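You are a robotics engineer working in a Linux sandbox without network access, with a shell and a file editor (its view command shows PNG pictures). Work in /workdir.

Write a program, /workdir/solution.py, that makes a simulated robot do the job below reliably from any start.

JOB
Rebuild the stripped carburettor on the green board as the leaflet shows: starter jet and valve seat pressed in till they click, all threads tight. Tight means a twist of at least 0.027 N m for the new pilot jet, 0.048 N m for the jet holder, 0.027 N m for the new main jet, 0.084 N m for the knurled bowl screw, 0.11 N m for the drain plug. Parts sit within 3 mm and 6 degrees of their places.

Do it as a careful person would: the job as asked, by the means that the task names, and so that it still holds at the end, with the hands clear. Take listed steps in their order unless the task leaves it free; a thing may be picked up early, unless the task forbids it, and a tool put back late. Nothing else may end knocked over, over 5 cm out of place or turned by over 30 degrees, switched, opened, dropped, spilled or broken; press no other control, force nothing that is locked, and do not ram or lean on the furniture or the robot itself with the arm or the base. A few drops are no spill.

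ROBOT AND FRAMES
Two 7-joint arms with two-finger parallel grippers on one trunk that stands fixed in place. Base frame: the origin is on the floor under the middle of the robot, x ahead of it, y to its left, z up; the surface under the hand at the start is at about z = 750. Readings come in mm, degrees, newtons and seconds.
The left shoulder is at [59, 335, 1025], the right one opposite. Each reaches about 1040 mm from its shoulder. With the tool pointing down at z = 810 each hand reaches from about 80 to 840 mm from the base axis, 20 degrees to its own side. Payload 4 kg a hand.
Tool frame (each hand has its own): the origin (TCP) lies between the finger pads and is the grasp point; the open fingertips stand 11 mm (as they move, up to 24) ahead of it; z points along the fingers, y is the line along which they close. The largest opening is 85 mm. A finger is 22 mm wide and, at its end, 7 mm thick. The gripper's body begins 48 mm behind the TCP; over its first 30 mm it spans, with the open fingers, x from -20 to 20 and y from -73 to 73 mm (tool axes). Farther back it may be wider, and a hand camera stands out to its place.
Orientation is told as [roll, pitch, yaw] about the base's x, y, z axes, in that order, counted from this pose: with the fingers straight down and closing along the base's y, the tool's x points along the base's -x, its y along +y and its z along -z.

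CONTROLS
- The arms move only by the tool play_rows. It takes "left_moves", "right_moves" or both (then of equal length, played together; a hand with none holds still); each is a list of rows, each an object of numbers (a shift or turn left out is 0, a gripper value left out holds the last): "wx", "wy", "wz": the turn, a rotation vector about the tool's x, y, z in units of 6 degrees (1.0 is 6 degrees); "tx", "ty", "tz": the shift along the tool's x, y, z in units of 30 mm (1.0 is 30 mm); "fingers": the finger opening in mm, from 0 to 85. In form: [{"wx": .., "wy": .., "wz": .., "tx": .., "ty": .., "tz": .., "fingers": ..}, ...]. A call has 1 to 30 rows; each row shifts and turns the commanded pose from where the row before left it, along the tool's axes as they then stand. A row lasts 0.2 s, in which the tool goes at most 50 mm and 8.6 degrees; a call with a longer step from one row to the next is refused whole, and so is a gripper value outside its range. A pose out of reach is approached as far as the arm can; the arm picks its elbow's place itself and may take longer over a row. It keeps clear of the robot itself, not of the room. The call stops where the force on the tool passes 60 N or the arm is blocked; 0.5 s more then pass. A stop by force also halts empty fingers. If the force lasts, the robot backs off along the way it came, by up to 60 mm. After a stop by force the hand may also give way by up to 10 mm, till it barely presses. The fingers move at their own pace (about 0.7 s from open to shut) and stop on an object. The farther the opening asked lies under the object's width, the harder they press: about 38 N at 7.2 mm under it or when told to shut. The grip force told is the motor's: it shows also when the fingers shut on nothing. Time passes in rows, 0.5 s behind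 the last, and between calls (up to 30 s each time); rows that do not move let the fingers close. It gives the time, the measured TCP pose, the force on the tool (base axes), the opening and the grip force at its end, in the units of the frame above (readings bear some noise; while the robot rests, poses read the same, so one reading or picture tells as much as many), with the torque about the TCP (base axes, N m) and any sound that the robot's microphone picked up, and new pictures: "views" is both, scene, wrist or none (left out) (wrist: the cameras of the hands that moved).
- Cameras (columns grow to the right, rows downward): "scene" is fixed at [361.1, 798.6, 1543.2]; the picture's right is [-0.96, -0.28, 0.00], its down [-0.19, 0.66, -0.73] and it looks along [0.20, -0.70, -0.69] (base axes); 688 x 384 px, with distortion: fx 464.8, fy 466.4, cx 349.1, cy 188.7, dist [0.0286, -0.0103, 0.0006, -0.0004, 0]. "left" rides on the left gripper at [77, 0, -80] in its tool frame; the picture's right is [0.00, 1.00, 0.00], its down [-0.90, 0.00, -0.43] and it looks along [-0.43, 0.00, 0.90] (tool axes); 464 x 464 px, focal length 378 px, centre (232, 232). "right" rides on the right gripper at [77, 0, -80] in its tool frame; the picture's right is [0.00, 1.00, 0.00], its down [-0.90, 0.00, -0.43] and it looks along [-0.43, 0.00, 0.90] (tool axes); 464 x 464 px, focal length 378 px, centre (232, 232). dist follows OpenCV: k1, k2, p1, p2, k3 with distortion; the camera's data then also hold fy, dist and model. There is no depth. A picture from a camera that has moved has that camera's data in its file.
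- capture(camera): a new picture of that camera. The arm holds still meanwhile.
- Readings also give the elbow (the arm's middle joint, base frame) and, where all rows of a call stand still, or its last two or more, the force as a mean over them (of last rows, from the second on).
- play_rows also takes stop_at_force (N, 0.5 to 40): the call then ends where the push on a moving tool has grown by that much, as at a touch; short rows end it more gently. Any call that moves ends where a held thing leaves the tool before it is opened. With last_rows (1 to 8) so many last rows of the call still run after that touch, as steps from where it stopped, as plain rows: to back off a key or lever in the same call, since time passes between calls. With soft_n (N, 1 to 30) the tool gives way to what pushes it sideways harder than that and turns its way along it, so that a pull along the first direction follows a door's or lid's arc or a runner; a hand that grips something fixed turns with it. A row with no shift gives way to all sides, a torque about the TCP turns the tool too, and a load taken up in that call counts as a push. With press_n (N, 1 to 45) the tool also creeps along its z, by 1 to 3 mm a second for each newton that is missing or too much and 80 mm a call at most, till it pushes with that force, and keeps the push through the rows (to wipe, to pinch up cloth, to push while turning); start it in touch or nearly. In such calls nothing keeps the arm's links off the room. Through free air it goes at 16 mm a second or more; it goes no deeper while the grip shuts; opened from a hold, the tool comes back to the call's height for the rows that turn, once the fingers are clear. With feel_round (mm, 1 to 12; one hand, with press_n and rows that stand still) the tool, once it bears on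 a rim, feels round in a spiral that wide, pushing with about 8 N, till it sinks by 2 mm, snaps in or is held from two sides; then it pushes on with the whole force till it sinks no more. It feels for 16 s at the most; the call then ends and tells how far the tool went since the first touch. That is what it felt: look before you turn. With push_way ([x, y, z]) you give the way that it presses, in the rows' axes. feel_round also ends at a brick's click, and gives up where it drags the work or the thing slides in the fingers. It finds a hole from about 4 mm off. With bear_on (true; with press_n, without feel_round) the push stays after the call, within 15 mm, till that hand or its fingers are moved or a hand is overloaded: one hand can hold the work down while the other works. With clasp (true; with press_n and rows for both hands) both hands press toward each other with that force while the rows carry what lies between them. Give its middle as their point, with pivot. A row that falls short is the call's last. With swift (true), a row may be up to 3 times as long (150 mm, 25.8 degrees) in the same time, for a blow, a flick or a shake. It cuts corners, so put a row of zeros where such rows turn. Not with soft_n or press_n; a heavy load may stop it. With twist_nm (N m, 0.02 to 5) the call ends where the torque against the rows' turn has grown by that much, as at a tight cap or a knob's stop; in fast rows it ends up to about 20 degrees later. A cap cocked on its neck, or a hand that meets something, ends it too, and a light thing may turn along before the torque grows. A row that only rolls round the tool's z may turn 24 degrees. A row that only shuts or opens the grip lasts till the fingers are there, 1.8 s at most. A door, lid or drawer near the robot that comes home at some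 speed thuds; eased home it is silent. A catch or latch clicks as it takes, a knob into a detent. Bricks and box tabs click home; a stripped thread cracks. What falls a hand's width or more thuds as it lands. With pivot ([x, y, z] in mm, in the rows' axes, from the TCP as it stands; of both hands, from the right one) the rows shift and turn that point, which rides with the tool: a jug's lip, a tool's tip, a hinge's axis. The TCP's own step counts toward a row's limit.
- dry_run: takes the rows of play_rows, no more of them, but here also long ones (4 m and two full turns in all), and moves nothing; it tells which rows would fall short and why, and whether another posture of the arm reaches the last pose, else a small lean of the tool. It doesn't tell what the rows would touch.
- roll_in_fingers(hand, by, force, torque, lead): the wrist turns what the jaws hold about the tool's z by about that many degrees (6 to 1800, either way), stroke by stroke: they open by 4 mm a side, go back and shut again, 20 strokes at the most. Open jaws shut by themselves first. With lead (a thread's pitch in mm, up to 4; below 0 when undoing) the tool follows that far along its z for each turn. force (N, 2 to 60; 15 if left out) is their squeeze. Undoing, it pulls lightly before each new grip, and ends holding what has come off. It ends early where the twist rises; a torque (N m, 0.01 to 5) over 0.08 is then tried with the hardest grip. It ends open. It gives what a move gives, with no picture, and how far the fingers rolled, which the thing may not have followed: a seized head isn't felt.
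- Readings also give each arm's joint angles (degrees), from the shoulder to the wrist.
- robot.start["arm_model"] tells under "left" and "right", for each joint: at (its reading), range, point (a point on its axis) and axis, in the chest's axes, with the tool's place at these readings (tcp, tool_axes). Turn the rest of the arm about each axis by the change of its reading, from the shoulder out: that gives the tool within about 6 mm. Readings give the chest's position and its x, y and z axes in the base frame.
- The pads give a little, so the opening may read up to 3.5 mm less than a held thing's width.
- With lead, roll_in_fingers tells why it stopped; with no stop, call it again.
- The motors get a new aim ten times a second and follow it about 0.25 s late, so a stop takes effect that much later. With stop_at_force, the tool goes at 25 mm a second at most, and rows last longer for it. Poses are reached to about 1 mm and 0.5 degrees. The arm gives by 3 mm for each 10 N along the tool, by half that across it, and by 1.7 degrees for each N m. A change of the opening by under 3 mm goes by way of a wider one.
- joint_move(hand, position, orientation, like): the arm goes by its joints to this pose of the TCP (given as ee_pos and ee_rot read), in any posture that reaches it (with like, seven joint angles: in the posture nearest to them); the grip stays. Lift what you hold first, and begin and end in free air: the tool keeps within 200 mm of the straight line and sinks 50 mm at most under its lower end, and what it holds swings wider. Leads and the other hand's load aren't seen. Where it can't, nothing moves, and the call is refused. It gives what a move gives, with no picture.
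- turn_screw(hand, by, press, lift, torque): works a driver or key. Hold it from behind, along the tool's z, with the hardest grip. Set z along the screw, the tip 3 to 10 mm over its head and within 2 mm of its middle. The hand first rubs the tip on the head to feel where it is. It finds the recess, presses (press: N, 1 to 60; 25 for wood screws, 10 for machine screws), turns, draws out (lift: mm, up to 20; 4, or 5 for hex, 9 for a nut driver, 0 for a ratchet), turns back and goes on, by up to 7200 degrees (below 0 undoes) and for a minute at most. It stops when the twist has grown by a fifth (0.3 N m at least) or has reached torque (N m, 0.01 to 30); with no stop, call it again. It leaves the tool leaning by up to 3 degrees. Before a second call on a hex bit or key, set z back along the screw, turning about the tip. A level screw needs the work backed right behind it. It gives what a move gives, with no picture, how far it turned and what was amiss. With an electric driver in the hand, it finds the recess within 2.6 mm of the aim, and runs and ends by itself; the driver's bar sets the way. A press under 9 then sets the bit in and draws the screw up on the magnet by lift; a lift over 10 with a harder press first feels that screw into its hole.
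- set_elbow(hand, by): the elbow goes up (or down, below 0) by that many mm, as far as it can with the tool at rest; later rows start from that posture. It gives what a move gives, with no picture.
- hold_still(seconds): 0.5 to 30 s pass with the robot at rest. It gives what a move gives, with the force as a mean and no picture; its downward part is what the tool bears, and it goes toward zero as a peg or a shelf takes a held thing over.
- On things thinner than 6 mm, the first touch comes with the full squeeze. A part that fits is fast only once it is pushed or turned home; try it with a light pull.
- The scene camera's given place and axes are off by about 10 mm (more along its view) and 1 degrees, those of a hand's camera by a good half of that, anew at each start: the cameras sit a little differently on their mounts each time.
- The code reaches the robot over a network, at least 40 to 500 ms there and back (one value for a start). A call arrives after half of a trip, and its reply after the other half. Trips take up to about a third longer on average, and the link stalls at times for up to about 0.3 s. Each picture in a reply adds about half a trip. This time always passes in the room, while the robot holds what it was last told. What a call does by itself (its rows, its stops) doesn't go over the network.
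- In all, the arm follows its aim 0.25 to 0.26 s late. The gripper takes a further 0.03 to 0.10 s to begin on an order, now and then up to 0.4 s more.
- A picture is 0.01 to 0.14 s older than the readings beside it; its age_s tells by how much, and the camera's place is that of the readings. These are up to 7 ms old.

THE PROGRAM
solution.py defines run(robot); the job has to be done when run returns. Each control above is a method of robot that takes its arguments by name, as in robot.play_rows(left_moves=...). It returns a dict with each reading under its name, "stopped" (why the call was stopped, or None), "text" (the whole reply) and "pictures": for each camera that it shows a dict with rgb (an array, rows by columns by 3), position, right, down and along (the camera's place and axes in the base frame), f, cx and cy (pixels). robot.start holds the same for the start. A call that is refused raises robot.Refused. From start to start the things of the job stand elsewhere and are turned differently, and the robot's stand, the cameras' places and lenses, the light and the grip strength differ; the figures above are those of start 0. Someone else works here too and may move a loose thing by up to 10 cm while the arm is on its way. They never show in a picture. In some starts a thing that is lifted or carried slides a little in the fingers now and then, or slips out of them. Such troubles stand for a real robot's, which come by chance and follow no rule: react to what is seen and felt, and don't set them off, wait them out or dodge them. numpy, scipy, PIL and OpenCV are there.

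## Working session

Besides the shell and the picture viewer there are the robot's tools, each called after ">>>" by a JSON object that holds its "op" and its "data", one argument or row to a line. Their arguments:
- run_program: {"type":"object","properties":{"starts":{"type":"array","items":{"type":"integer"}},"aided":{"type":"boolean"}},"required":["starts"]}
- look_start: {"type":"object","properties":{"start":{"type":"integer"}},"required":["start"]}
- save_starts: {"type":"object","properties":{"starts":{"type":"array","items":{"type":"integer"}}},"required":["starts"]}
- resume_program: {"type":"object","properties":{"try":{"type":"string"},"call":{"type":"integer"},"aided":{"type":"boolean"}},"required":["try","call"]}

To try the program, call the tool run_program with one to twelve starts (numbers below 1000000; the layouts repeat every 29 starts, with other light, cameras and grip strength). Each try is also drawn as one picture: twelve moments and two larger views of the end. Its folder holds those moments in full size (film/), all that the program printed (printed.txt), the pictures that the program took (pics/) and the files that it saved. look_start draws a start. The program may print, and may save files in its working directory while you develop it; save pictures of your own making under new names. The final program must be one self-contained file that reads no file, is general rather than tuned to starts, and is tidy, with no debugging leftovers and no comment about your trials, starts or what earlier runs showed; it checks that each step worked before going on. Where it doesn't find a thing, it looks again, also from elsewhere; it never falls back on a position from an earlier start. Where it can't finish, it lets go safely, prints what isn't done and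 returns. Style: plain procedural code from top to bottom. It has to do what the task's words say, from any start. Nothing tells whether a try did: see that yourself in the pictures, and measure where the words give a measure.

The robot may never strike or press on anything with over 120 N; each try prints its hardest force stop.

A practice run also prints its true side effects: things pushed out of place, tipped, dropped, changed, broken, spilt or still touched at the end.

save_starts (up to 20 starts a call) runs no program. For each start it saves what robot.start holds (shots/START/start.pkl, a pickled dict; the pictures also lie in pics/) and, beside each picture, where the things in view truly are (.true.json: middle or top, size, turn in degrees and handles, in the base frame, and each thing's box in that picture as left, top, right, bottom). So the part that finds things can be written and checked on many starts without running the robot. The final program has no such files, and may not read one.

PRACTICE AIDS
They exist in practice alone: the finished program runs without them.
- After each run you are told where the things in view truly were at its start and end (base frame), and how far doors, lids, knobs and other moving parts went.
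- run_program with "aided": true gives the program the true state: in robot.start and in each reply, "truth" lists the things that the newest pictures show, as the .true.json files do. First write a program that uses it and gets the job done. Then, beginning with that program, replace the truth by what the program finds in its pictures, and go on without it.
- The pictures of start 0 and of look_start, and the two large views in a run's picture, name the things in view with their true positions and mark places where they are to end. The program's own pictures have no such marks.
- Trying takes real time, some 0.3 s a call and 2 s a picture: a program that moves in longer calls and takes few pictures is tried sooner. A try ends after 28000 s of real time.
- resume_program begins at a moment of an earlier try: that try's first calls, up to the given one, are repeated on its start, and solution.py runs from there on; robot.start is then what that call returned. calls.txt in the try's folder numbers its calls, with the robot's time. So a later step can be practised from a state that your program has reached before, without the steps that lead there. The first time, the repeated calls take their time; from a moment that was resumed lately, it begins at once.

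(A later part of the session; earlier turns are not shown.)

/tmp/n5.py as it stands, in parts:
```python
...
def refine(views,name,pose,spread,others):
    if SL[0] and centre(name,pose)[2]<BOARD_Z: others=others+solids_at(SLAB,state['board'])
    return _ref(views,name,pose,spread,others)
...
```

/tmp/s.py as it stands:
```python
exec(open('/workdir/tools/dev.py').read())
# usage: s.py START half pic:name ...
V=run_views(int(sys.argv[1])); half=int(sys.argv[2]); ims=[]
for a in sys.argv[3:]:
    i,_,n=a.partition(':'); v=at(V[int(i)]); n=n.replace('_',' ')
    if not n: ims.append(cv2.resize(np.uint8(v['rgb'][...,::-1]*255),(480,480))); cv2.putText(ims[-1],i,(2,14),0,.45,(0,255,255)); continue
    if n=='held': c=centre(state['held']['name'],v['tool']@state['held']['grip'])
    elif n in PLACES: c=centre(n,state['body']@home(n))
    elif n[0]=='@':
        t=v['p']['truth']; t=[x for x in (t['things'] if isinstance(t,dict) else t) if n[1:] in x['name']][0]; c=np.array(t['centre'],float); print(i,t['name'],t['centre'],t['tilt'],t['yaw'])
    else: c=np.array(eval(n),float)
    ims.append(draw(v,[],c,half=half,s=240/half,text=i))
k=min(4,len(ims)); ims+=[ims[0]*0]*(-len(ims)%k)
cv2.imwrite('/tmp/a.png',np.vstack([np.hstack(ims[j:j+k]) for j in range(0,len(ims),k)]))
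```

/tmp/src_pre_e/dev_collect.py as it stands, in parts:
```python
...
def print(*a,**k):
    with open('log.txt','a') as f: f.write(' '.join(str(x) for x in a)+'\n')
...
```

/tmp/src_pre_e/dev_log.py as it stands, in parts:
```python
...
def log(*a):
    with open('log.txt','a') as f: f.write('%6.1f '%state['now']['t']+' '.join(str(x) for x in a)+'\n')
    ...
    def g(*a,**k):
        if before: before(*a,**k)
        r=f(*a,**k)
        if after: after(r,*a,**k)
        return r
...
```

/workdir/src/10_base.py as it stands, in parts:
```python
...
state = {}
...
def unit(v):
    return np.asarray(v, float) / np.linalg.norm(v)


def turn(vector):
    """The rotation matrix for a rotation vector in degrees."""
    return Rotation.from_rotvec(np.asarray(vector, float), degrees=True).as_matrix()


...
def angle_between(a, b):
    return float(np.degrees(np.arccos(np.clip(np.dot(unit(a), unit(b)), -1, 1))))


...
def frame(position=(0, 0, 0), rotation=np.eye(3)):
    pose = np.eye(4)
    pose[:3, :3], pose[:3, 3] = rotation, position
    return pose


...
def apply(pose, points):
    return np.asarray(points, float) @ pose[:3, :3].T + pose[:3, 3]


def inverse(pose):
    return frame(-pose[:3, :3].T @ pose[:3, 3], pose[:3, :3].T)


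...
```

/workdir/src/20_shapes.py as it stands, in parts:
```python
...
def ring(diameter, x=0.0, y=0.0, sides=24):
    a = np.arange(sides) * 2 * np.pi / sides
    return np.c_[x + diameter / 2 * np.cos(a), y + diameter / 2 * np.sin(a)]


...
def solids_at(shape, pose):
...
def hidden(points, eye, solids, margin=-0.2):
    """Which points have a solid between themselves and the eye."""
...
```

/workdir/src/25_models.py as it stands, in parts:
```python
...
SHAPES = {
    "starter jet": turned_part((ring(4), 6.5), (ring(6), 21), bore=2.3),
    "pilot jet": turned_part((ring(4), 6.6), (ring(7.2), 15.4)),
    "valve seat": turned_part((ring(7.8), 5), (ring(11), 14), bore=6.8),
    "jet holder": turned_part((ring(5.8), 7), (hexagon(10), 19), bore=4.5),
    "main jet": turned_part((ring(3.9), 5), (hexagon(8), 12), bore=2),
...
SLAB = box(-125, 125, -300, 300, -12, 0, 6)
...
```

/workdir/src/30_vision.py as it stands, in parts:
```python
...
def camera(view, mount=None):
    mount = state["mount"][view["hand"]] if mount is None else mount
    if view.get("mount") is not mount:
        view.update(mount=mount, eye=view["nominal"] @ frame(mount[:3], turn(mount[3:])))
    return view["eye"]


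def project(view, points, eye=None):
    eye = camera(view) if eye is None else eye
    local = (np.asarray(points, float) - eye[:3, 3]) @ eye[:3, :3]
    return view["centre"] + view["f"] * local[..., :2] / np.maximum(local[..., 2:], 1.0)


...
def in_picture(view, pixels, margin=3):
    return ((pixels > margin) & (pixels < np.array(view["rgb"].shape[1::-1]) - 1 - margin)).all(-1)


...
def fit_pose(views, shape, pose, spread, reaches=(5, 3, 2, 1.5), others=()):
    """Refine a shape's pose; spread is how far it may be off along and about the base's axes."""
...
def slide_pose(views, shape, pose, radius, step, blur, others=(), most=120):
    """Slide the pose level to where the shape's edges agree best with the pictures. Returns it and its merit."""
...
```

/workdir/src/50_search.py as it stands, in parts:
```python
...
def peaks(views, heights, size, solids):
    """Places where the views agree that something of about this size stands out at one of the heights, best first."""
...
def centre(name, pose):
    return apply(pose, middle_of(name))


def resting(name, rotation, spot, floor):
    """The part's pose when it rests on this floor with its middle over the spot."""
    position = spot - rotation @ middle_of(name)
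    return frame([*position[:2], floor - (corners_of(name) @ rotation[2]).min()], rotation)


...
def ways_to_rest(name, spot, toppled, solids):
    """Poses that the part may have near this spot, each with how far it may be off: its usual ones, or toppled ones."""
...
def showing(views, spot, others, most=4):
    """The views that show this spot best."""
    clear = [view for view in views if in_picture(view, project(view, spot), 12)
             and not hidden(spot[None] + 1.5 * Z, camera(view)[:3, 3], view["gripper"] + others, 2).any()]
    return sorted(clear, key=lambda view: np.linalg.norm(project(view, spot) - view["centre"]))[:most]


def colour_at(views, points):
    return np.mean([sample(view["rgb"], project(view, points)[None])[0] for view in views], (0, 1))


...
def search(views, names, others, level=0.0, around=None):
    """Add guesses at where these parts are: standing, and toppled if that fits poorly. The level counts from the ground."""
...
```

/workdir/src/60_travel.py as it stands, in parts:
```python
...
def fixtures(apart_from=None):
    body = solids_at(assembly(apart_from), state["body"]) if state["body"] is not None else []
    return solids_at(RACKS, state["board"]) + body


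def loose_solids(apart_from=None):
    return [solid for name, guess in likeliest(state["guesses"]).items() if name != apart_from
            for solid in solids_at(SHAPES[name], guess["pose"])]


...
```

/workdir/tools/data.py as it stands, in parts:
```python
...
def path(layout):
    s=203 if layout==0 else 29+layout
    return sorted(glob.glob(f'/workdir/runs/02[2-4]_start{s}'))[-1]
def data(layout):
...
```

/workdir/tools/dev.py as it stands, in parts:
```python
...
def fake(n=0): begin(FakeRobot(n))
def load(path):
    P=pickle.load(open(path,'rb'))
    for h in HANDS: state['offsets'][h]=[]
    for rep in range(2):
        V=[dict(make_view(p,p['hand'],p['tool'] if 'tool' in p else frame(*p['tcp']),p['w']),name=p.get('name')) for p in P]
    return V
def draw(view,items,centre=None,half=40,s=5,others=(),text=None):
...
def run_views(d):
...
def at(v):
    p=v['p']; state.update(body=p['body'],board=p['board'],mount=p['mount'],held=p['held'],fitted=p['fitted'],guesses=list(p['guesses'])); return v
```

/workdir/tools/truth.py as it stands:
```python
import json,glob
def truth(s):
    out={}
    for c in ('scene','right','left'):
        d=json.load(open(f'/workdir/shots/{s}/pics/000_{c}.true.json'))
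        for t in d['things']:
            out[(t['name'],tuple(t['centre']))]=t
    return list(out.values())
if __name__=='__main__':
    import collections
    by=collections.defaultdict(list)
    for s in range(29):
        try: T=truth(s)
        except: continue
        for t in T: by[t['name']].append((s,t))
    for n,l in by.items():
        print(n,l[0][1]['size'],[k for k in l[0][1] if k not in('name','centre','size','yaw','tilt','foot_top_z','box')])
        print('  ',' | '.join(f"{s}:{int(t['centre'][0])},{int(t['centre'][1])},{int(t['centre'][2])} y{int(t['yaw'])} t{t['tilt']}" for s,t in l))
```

```bash
cd /workdir && export OMP_NUM_THREADS=1 OPENBLAS_NUM_THREADS=1 && cat > /tmp/n7.py <<'EOF'
exec(open('/workdir/tools/dev.py').read())
s=int(sys.argv[1]); c=np.array(eval(sys.argv[2]),float); V=run_views(s); ims=[]
for a,b in eval(sys.argv[3]):
    vs=V[a:b+1]; at(vs[-1])
    for i,v in enumerate(vs):
        if in_picture(v,project(v,c),10):
            ims.append(draw(v,[],c,half=30,s=4,text='%d %s'%(a+i,'H' if hidden(c[None]+1.5*Z,camera(v)[:3,3],v['gripper']+fixtures(),2).any() else '')))
k=min(7,len(ims)); ims+=[ims[0]*0]*(-len(ims)%k)
cv2.imwrite(sys.argv[4],np.vstack([np.hstack(ims[j:j+k]) for j in range(0,len(ims),k)]))
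EOF
python3 /tmp/n7.py 449 "[411,-9,758]" "[(3,18),(74,89),(102,121)]" /tmp/a.png; python3 /tmp/n7.py 453 "[573,380,758]" "[(3,18)]" /tmp/b.png; python3 /tmp/s.py 453 40 60:[707.7,-349,758] 61:[707.7,-349,758] 60 61; cp /tmp/a.png /tmp/c.png; python3 /tmp/n7.py 449 "[411,-9,758]" "[(3,18),(74,89),(102,121)]" /tmp/a.png
```

```text
(no output)
```

View /tmp/a.png

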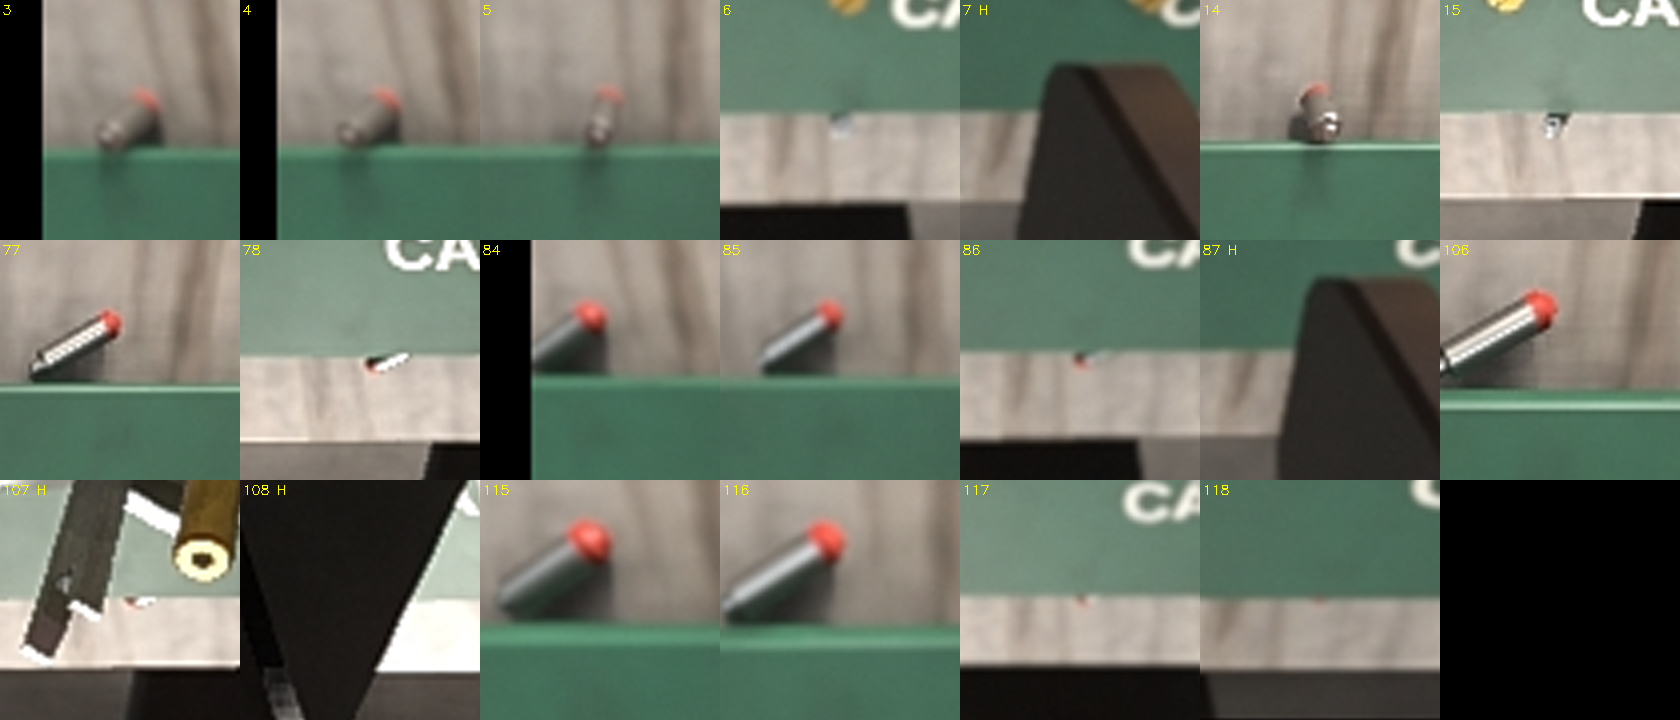

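View /tmp/b.png

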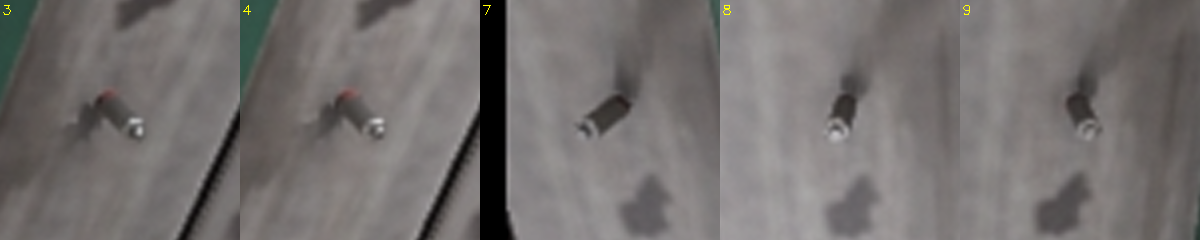

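View /tmp/c.png

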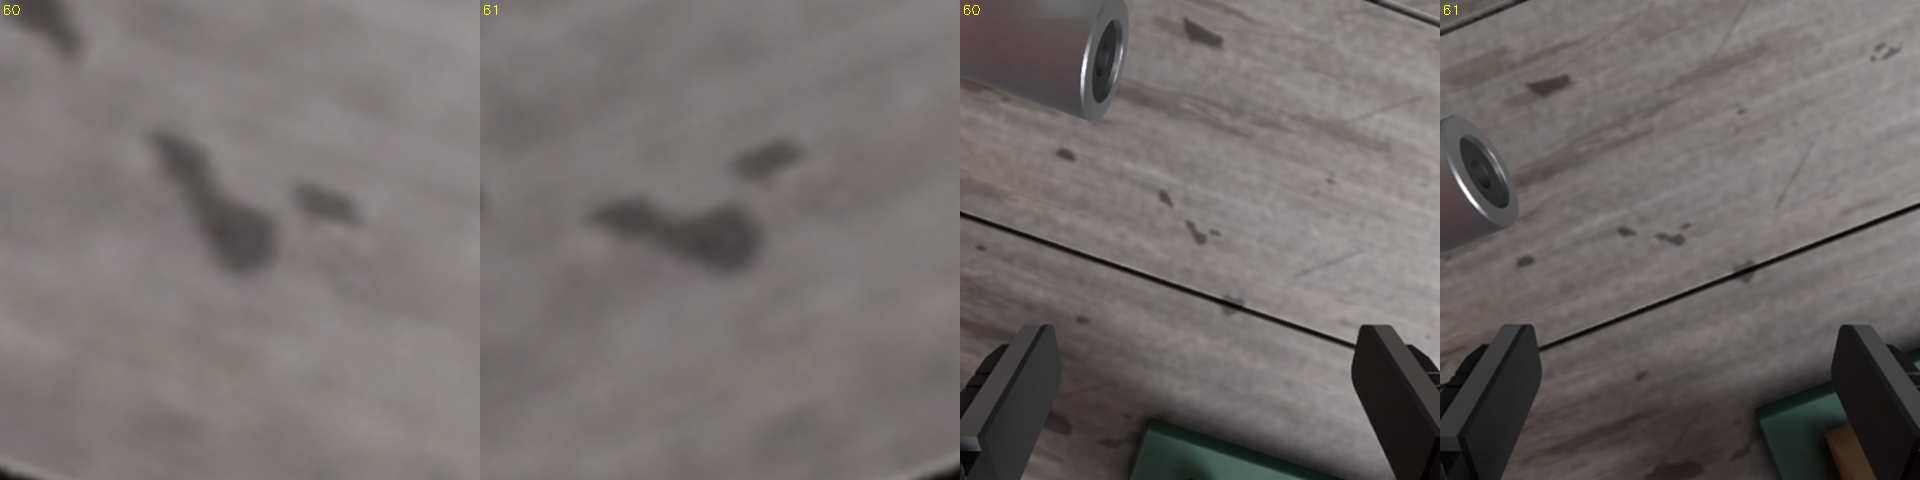

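```bash
cd /workdir && export OMP_NUM_THREADS=1 OPENBLAS_NUM_THREADS=1 && cat tools/truth.py; cat tools/data.py | head -30; for d in runs/*; do if [ -f $d/data.pkl ] && grep -q "survey (300,) 16" $d/log.txt 2>/dev/null; then echo -n "$(basename $d) "; fi; done; echo; du -sh runs; df -h /workdir | tail -1
```

```text
import json,glob
def truth(s):
    out={}
    for c in ('scene','right','left'):
        d=json.load(open(f'/workdir/shots/{s}/pics/000_{c}.true.json'))
        for t in d['things']:
            out[(t['name'],tuple(t['centre']))]=t
    return list(out.values())
if __name__=='__main__':
    import collections
    by=collections.defaultdict(list)
    for s in range(29):
        try: T=truth(s)
        except: continue
        for t in T: by[t['name']].append((s,t))
    for n,l in by.items():
        print(n,l[0][1]['size'],[k for k in l[0][1] if k not in('name','centre','size','yaw','tilt','foot_top_z','box')])
        print('  ',' | '.join(f"{s}:{int(t['centre'][0])},{int(t['centre'][1])},{int(t['centre'][2])} y{int(t['yaw'])} t{t['tilt']}" for s,t in l))
exec(open('/workdir/tools/dev.py').read())
NAMES={'stripped carburettor body':'body','twin float':'twin float','jet baffle':'jet baffle','washed float bowl':'float bowl','new pilot jet':'pilot jet','starter jet':'starter jet','float valve seat':'valve seat','jet holder':'jet holder','new main jet':'main jet','drain plug':'drain plug','float needle':'float needle','bowl gasket':'gasket','copper washer':'copper washer','intake collar':'intake collar'}
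def path(layout):
    s=203 if layout==0 else 29+layout
    return sorted(glob.glob(f'/workdir/runs/02[2-4]_start{s}'))[-1]
def data(layout):
    d=pickle.load(open(path(layout)+'/data.pkl','rb'))
    class R: start=d['start']
    begin(R); state['mount']=d['mount']
    for p in d['pics']: p['rgb']=cv2.imdecode(p['png'],1)
    for p in d['pics']: make_view(dict(p,rgb=p['rgb'][:2,:2]),p['hand'],p['tool'],p['w'])
    V=[dict(make_view(p,p['hand'],p['tool'],p['w']),name=p['name']) for p in d['pics']]
    T={NAMES.get(k,k):t for k,t in d['truth'].items() if k!='float bowl'}
    B=true_board(T)
    return V,T,B
def true_board(T):
    b=T['gasket']; R=turn((b['yaw']+90)*Z); return frame(np.r_[b['centre'][:2],762]-R@[65,-140,0],R)
def ortho(view,B,xr,yr,z,s=2,grid=20):
    ys=np.arange(yr[1],yr[0],-1/s); xs=np.arange(xr[1],xr[0],-1/s)
    P=np.stack(np.broadcast_arrays(xs[:,None],ys[None,:],z),-1).astype(float)
    im=(np.clip(sample(view['rgb'],project(view,apply(B,P))),0,1)[...,::-1]*255).astype(np.uint8).copy()
    if grid:
        ov=im.copy()
        for x in range(int(np.ceil(xr[0]/grid))*grid,int(xr[1]),grid):
            v=int(round((xr[1]-x)*s)); cv2.line(ov,(0,v),(im.shape[1],v),(0,255,255),1); cv2.putText(im,str(x),(2,v-2),0,.35,(0,0,255))
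        for y in range(int(np.ceil(yr[0]/grid))*grid,int(yr[1]),grid):
            u=int(round((yr[1]-y)*s)); cv2.line(ov,(u,0),(u,im.shape[0]),(0,255,255),1); cv2.putText(im,str(y),(u+2,12),0,.35,(0,0,255))
        im=cv2.addWeighted(im,.8,ov,.2,0)
    return im
def calibrated(l):
026_start232 026_start239 027_start290 027_start291 027_start293 027_start294 027_start296 027_start297 027_start301 027_start302 027_start303 027_start307 027_start312 027_start317 028_start319 028_start320 028_start324 028_start328 028_start332 028_start333 028_start334 028_start337 028_start338 028_start340 028_start343 028_start347 029_start348 029_start349 029_start350 029_start352 029_start355 029_start357 029_start366 029_start369 029_start372 031_start377 031_start380 031_start381 031_start383 031_start385 031_start389 031_start390 031_start395 031_start398 032_start406 032_start407 032_start409 032_start412 032_start414 032_start416 032_start418 032_start421 033_start435 033_start436 033_start437 033_start438 033_start439 033_start440 033_start441 033_start442 033_start443 033_start444 034_start445 034_start446 034_start447 034_start448 034_start449 034_start450 034_start451 034_start452 034_start453 034_start454 
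7.2G	runs
/dev/vda        252G  8.7G   73G  11% /
```

```bash
cd /workdir && export OMP_NUM_THREADS=1 OPENBLAS_NUM_THREADS=1 && cat > /tmp/mkset.py <<'EOF'
exec(open('/workdir/tools/data.py').read())
import re
NT={}
for l in range(29):
    d=pickle.load(open(path(l)+'/data.pkl','rb')); t=d['truth'].get('float needle')
    NT[l]=t and (t['centre'],t['tilt'])
print(NT)
os.makedirs('/tmp/set',exist_ok=True); S=[]
for d in sorted(glob.glob('/workdir/runs/0[23]*')):
    if not os.path.exists(d+'/data.pkl') or not os.path.exists(d+'/log.txt'): continue
    L=open(d+'/log.txt').read()
    if 'survey (300,) 16' not in L or 'search #18' not in L: continue
    s=int(d.split('start')[-1]); V=run_views(os.path.basename(d)); P=V.P
    if len(P)<20: continue
    vs=[V[i] for i in range(1,19) if P[i]['w']>80]
    p=P[19]
    for v in vs: v.pop('p'); v['rgb']=np.uint8(v['rgb']*255+.5); v.pop('smooth')
    m=re.search(r'body \((?:array\()?\(?\[(.*?)\]\)?, (-?\d+)\)',L); body=frame(np.array([float(x) for x in m[1].replace(',',' ').split()]),turn(float(m[2])*Z))
    pickle.dump(dict(views=vs,board=p['board'],mount=p['mount'],body=body,guesses=p['guesses'],true=NT[s%29]),open(f'/tmp/set/{s}.pkl','wb')); S.append(s)
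print(S)
EOF
timeout 570 python3 /tmp/mkset.py; du -sh /tmp/set
```

```text
{0: ([661.0, 151.0, 770.0], 0), 1: ([462.0, -139.0, 758.0], 0), 2: ([573.0, -9.0, 770.0], 0), 3: ([495.0, 49.0, 758.0], 0), 4: ([708.0, 142.0, 770.0], 0), 5: ([459.0, 127.0, 758.0], 0), 6: ([565.0, 317.0, 758.0], 0), 7: ([447.0, 323.0, 758.0], 0), 8: ([696.0, 98.0, 770.0], 0), 9: ([503.0, 6.0, 758.0], 0), 10: ([564.0, 346.0, 770.0], 0), 11: ([619.0, 266.0, 770.0], 0), 12: ([530.0, 4.0, 770.0], 0), 13: ([584.0, 238.0, 770.0], 0), 14: ([411.0, -9.0, 758.0], 21), 15: ([772.0, 90.0, 770.0], 0), 16: ([426.0, -4.0, 770.0], 0), 17: ([723.0, 281.0, 770.0], 0), 18: ([573.0, 380.0, 758.0], 0), 19: ([563.0, 187.0, 770.0], 0), 20: ([736.0, -123.0, 770.0], 0), 21: ([727.0, 59.0, 770.0], 0), 22: ([621.0, 391.0, 770.0], 0), 23: ([452.0, -45.0, 758.0], 0), 24: ([609.0, -71.0, 770.0], 0), 25: ([545.0, 352.0, 770.0], 0), 26: ([656.0, 400.0, 758.0], 0), 27: ([409.0, 291.0, 758.0], 0), 28: ([513.0, -78.0, 770.0], 0)}
[232, 239, 290, 291, 293, 294, 296, 297, 301, 302, 303, 307, 312, 317, 319, 320, 324, 328, 332, 333, 334, 337, 338, 340, 343, 347, 348, 349, 350, 352, 355, 357, 366, 369, 372, 377, 380, 381, 383, 385, 389, 390, 395, 406, 407, 409, 412, 414, 416, 418, 421, 435, 436, 437, 438, 439, 440, 441, 442, 443, 444, 445, 446, 447, 448, 449, 450, 451, 452, 453, 454]
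707M	/tmp/set
```

```bash
cd /workdir && export OMP_NUM_THREADS=1 OPENBLAS_NUM_THREADS=1 && cat > /tmp/set.py <<'EOF'
exec(open('/workdir/tools/dev.py').read())
N='float needle'
ALL=sorted(int(os.path.basename(f)[:-4]) for f in glob.glob('/tmp/set/*.pkl'))
def gl(G): return '; '.join('%.2f %s T%.0f'%(g['merit'],centre(g['name'],g['pose']).round(),angle_between(g['pose'][:3,2],Z)) for g in sorted(G,key=lambda g:-g['merit'])[:4])
def get(s):
    D=pickle.load(open(f'/tmp/set/{s}.pkl','rb')); fake(0)
    state.update(board=D['board'],mount=D['mount'],body=D['body'],guesses=[g for g in D['guesses'] if g['name']!=N])
    for v in D['views']:
        v['rgb']=v['rgb'].astype(np.float32)/255; v['smooth']=cv2.GaussianBlur(np.sqrt(v['rgb']),(0,0),.6)
    return D['views'],np.array(D['true'][0],float)
EOF
cat > /tmp/n8.py <<'EOF'
exec(open('/tmp/set.py').read())
ims=[]
for s in ALL[::2]:
    V,c=get(s); vs=[v for v in V if in_picture(v,project(v,c),12) and not hidden(c[None],camera(v)[:3,3],v['gripper'],2).any()]
    vs=(vs+[None]*5)[:5]
    ims.append(np.hstack([draw(v,[],c,half=16,s=3,text=str(s) if i==0 else None) if v else np.zeros((96,96,3),np.uint8) for i,v in enumerate(vs)]))
k=4; ims+=[ims[0]*0]*(-len(ims)%k)
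cv2.imwrite('/tmp/a.png',np.vstack([np.hstack(ims[j:j+k]) for j in range(0,len(ims),k)]))
EOF
python3 /tmp/n8.py
```

```text
(no output)
```

View /tmp/a.png

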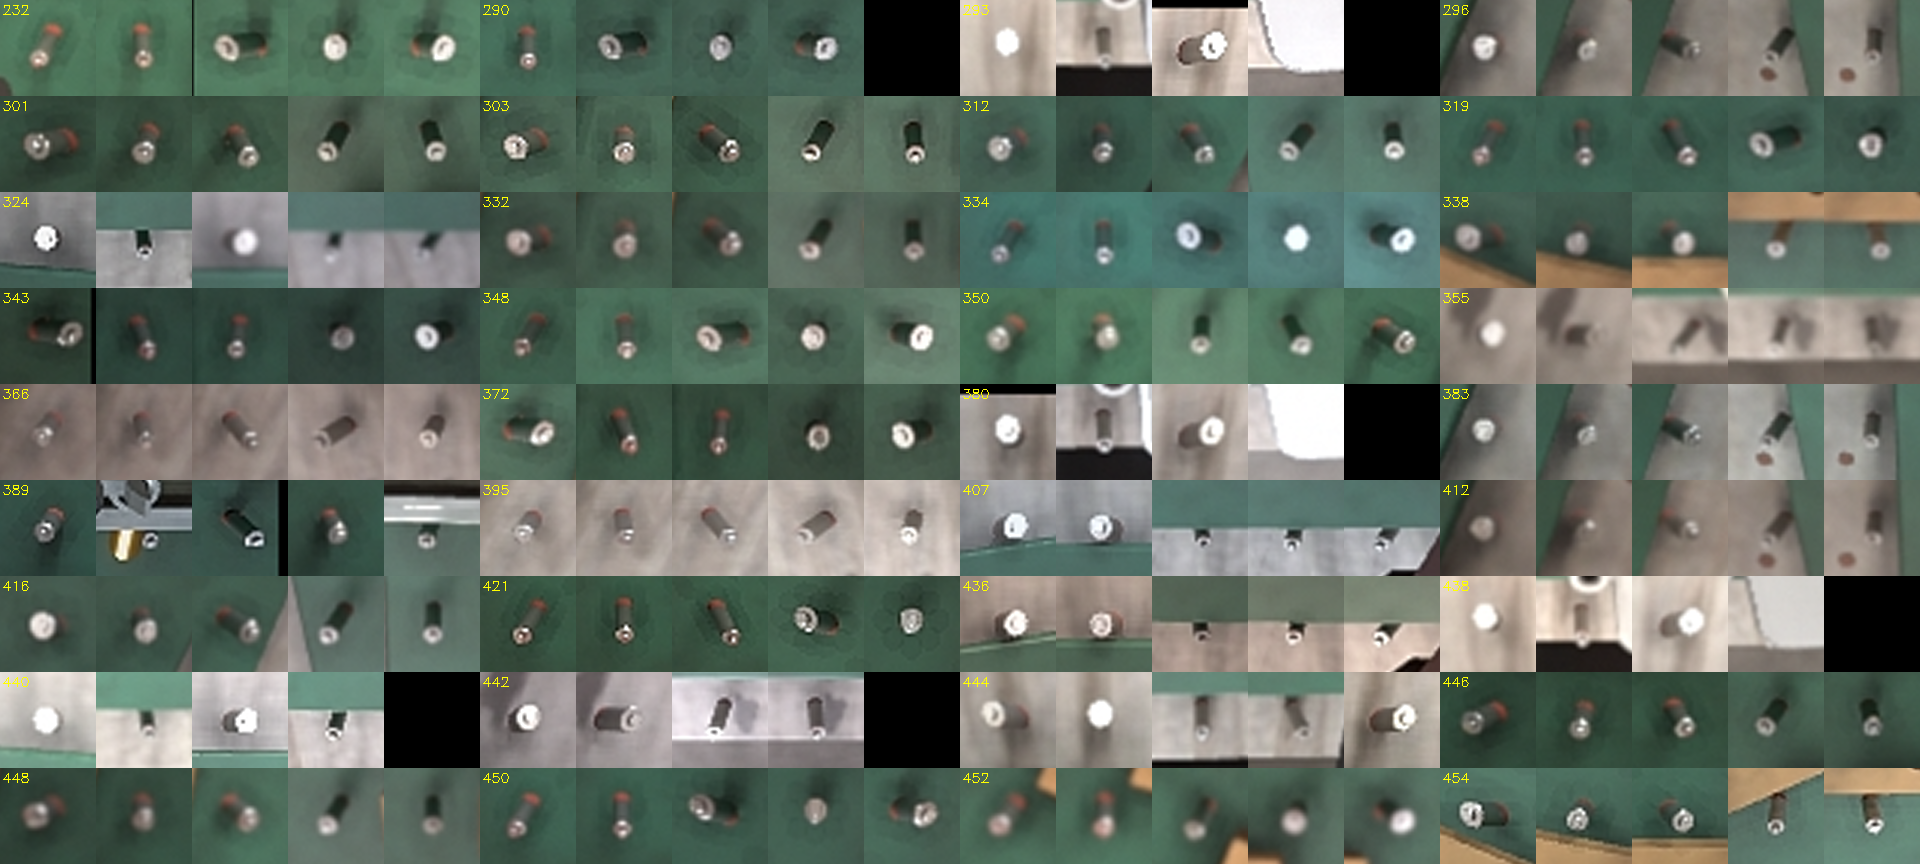

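```bash
cd /workdir && export OMP_NUM_THREADS=1 OPENBLAS_NUM_THREADS=1 && cat > /tmp/n9.py <<'EOF'
exec(open('/tmp/set.py').read())
def feats(views,pose,others):
    F=[]
    for view in views:
        eye=camera(view)[:3,3]; le=apply(inverse(pose),eye); toward=unit(le*[1,1,0]); side=np.cross(Z,toward)
        facing=np.array([turn(a*Z)@toward for a in (-40,0,40)])
        P=dict(tip=1.75*facing+1.3*Z,tip2=2.3*facing+2.3*Z,stem=2.45*facing+8*Z,top=np.c_[ring(3.6,sides=6),np.full(6,14.)],bg=np.array([s*5*side+z*Z for s in(-1,1) for z in(5,10)]))
        f={k:np.sqrt(abs(colour_at([view],apply(pose,p)))) for k,p in P.items()}
        f['steep']=angle_between(le,Z); f['hid']={k:hidden(apply(pose,p),eye,others+view['gripper']).mean() for k,p in P.items()}
        F.append(f)
    return F
def cands(V,c,toppled,slab=True):
    others=fixtures()+loose_solids(); oth=others+solids_at(SLAB,state['board'])
    spots=[s for s,_ in peaks(V,(4,8,12),10,others) if -430<apply(inverse(state['board']),s)[1]<450][:130]
    rank=[i for i,s in enumerate(spots) if np.linalg.norm((s-c)[:2])<6]
    tries=[]
    for k,spot in enumerate(spots):
        near=showing(V,spot,others)
        if not near: continue
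        slid=[(*slide_pose(near,SHAPES[N],p,4+2*toppled,1,.8,(),80),sp) for p,sp in ways_to_rest(N,spot,toppled,others)]
        if slid: tries.append((k,near,max(slid,key=lambda t:t[1])))
    out=[]
    for j,(k,near,(p,sm,sp)) in enumerate(sorted(tries,key=lambda t:-t[2][1])):
        if j>50 and k not in rank: continue
        r={}
        for key,o in (('a',others),('b',oth)):
            pose,m=fit_pose(near,SHAPES[N],p,sp,(3,2,1.5),o); ag=slide_pose(near,SHAPES[N],pose,0,1,.8,o,400)[1]
            r[key]=(m,ag,pose)
        out.append(dict(k=k,j=j,sm=sm,r=r,F=feats(near,pose,oth),true=np.linalg.norm(centre(N,pose)-c)<4,n=len(near),top=toppled))
    return rank,out
if __name__=='__main__':
  for s in ALL[int(sys.argv[1])::2]:
    V,c=get(s); t0=time.time(); rank,out=cands(V,c,False)
    pickle.dump((rank,out),open(f'/tmp/set/c{s}.pk','wb'))
    print(s,s%29,rank,[(o['j'],round(sum(o['r']['a'][:2])/2,2),round(sum(o['r']['b'][:2])/2,2)) for o in out if o['true']],'%.0fs'%(time.time()-t0),flush=True)
EOF
(timeout 570 python3 /tmp/n9.py 0 > /tmp/o1.txt 2>&1 & timeout 570 python3 /tmp/n9.py 1 > /tmp/o2.txt 2>&1; wait); cat /tmp/o1.txt /tmp/o2.txt | sort -n -k2
```

```text
232 0 [0] [(0, 0.45, 0.46)] 5s
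290 0 [1] [(0, 0.52, 0.51)] 5s
319 0 [1] [(0, 0.43, 0.44)] 5s
348 0 [1] [(0, 0.52, 0.52)] 5s
377 0 [0] [(0, 0.48, 0.49)] 5s
406 0 [1] [(0, 0.53, 0.52)] 4s
435 0 [2] [(0, 0.38, 0.38)] 5s
291 1 [34] [(0, 0.34, 0.41)] 5s
320 1 [29] [(11, 0.35, 0.41)] 5s
349 1 [22] [(15, 0.31, 0.38)] 5s
407 1 [27] [(5, 0.36, 0.45)] 5s
436 1 [31] [(0, 0.36, 0.44)] 5s
350 2 [2] [(1, 0.43, 0.42)] 5s
437 2 [1] [(1, 0.47, 0.47)] 5s
293 3 [19] [(0, 0.46, 0.46)] 5s
380 3 [21] [(0, 0.54, 0.54)] 4s
409 3 [15] [(0, 0.49, 0.49)] 5s
438 3 [22] [(0, 0.41, 0.41)] 5s
294 4 [2] [(0, 0.45, 0.45)] 6s
352 4 [2] [(0, 0.43, 0.44)] 5s
381 4 [2] [(0, 0.46, 0.45)] 5s
439 4 [2] [(0, 0.47, 0.46)] 5s
324 5 [7] [(0, 0.39, 0.43)] 5s
440 5 [33] [(2, 0.4, 0.45)] 5s
296 6 [6] [(10, 0.41, 0.4)] 5s
383 6 [7] [(1, 0.41, 0.41)] 5s
412 6 [14] [(17, 0.38, 0.37)] 4s
441 6 [3] [(0, 0.42, 0.42)] 5s
239 7 [] [] 5s
297 7 [40] [(1, 0.44, 0.44)] 5s
355 7 [49] [(0, 0.36, 0.36)] 5s
442 7 [42] [(0, 0.4, 0.4)] 5s
385 8 [2] [(0, 0.46, 0.46)] 4s
414 8 [1] [(0, 0.5, 0.5)] 4s
443 8 [2] [(0, 0.47, 0.47)] 5s
328 9 [7] [(0, 0.47, 0.47)] 5s
357 9 [5] [] 5s
444 9 [8] [(1, 0.4, 0.4)] 5s
416 10 [2] [(0, 0.58, 0.58)] 4s
445 10 [2] [(0, 0.59, 0.59)] 5s
301 11 [2] [(0, 0.5, 0.5)] 5s
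446 11 [2] [(1, 0.42, 0.42)] 5s
302 12 [3] [(0, 0.48, 0.48)] 5s
389 12 [4] [(0, 0.46, 0.46)] 5s
418 12 [4] [(0, 0.46, 0.46)] 5s
447 12 [5] [(0, 0.46, 0.46)] 4s
303 13 [3] [(0, 0.54, 0.54)] 5s
332 13 [2] [(0, 0.48, 0.48)] 4s
390 13 [3] [(1, 0.55, 0.54)] 4s
448 13 [3] [(0, 0.47, 0.47)] 5s
333 14 [37] [] 5s
449 14 [36] [] 5s
334 15 [1] [(0, 0.58, 0.58)] 5s
421 15 [3] [(0, 0.44, 0.44)] 5s
450 15 [6] [(0, 0.42, 0.42)] 4s
451 16 [5] [(0, 0.49, 0.49)] 4s
307 17 [0] [(0, 0.5, 0.49)] 5s
452 17 [0] [(0, 0.45, 0.45)] 5s
337 18 [5] [(10, 0.4, 0.4)] 5s
366 18 [0] [(5, 0.42, 0.42)] 5s
395 18 [14] [(6, 0.45, 0.45)] 4s
453 18 [5] [] 4s
338 19 [0] [(2, 0.4, 0.4)] 4s
454 19 [0] [(1, 0.44, 0.44)] 4s
340 21 [2] [(0, 0.51, 0.5)] 4s
369 21 [1] [(0, 0.41, 0.41)] 4s
312 22 [0] [(0, 0.51, 0.51)] 5s
343 24 [1] [(0, 0.49, 0.49)] 5s
372 24 [1] [(0, 0.53, 0.53)] 5s
317 27 [27] [(20, 0.3, 0.37)] 5s
347 28 [2] [(0, 0.46, 0.46)] 4s
```

```bash
cd /workdir && export OMP_NUM_THREADS=1 OPENBLAS_NUM_THREADS=1 && cat > /tmp/n10.py <<'EOF'
exec(open('/tmp/set.py').read())
ims=[]
for s in (453,357,239,449,333):
    V,c=get(s); others=fixtures()+loose_solids()
    spots=[(i,p,sc) for i,(p,sc) in enumerate(peaks(V,(4,8,12),10,others)) if np.linalg.norm((p-c)[:2])<15]
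    print(s,c,spots)
    near=showing(V,c,others); p0=resting(N,np.eye(3),c,c[2]-8)
    p,m=slide_pose(near,SHAPES[N],p0,4,1,.8,(),80); print('  from truth',centre(N,p),m,refine(near,N,p,[2,2,.2,.01,.01,.01],others)[0])
    if spots:
        sp=spots[0][1]; n2=showing(V,sp,others)
        for q,_ in ways_to_rest(N,sp,False,others):
            q,m=slide_pose(n2,SHAPES[N],q,4,1,.8,(),80); print('  from spot',centre(N,q),m)
    ims.append(np.hstack(([draw(v,[(SHAPES[N],p)],c,half=20,s=5,text=str(s)) for v in near]+[np.zeros((200,200,3),np.uint8)]*4)[:4]+([draw(v,[],c,half=20,s=5) for v in near]+[np.zeros((200,200,3),np.uint8)]*4)[:4]))
cv2.imwrite('/tmp/a.png',np.vstack(ims))
EOF
python3 /tmp/n10.py
```

```text
453 [573. 380. 758.] [(6, array([574.01, 379.35, 754.  ]), np.float32(0.09258651))]
  from truth [573. 380. 758.] 0.09392284096462701 0.2869866999715145
  from spot [578.01 379.35 758.  ] 0.12692712368456738
357 [503.   6. 758.] [(6, array([505.69,   4.81, 754.  ]), np.float32(0.106931224))]
  from truth [506.   5. 758.] 0.23711155949208637 0.25383896370694753
  from spot [506.69   4.81 758.  ] 0.2313286769971034
239 [447. 323. 758.] [(50, array([437.45, 330.4 , 754.  ]), np.float32(0.066833496)), (63, array([441.95, 313.9 , 758.  ]), np.float32(0.061032124))]
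  from truth [447. 323. 758.] 0.23753848911340575 0.42903877431626797
  from spot [435.45 331.4  758.  ] -0.016041881427064007
449 [411.  -9. 758.] [(39, array([412.95, -11.08, 762.  ]), np.float32(0.07002663))]
  from truth [409.  -9. 758.] 0.06550975287864727 0.15956316630021003
  from spot [412.95 -15.08 758.  ] 0.0499729996140841
  from spot [412.95 -15.08 770.  ] 0.11045991552681873
333 [411.  -9. 758.] [(43, array([412.84,  -8.47, 762.  ]), np.float32(0.06266145))]
  from truth [413.  -9. 758.] 0.1472030727931312 0.32577922281033395
  from spot [412.84  -9.47 758.  ] 0.1406482299562041
  from spot [411.84  -8.47 770.  ] 0.20117394365994878
```

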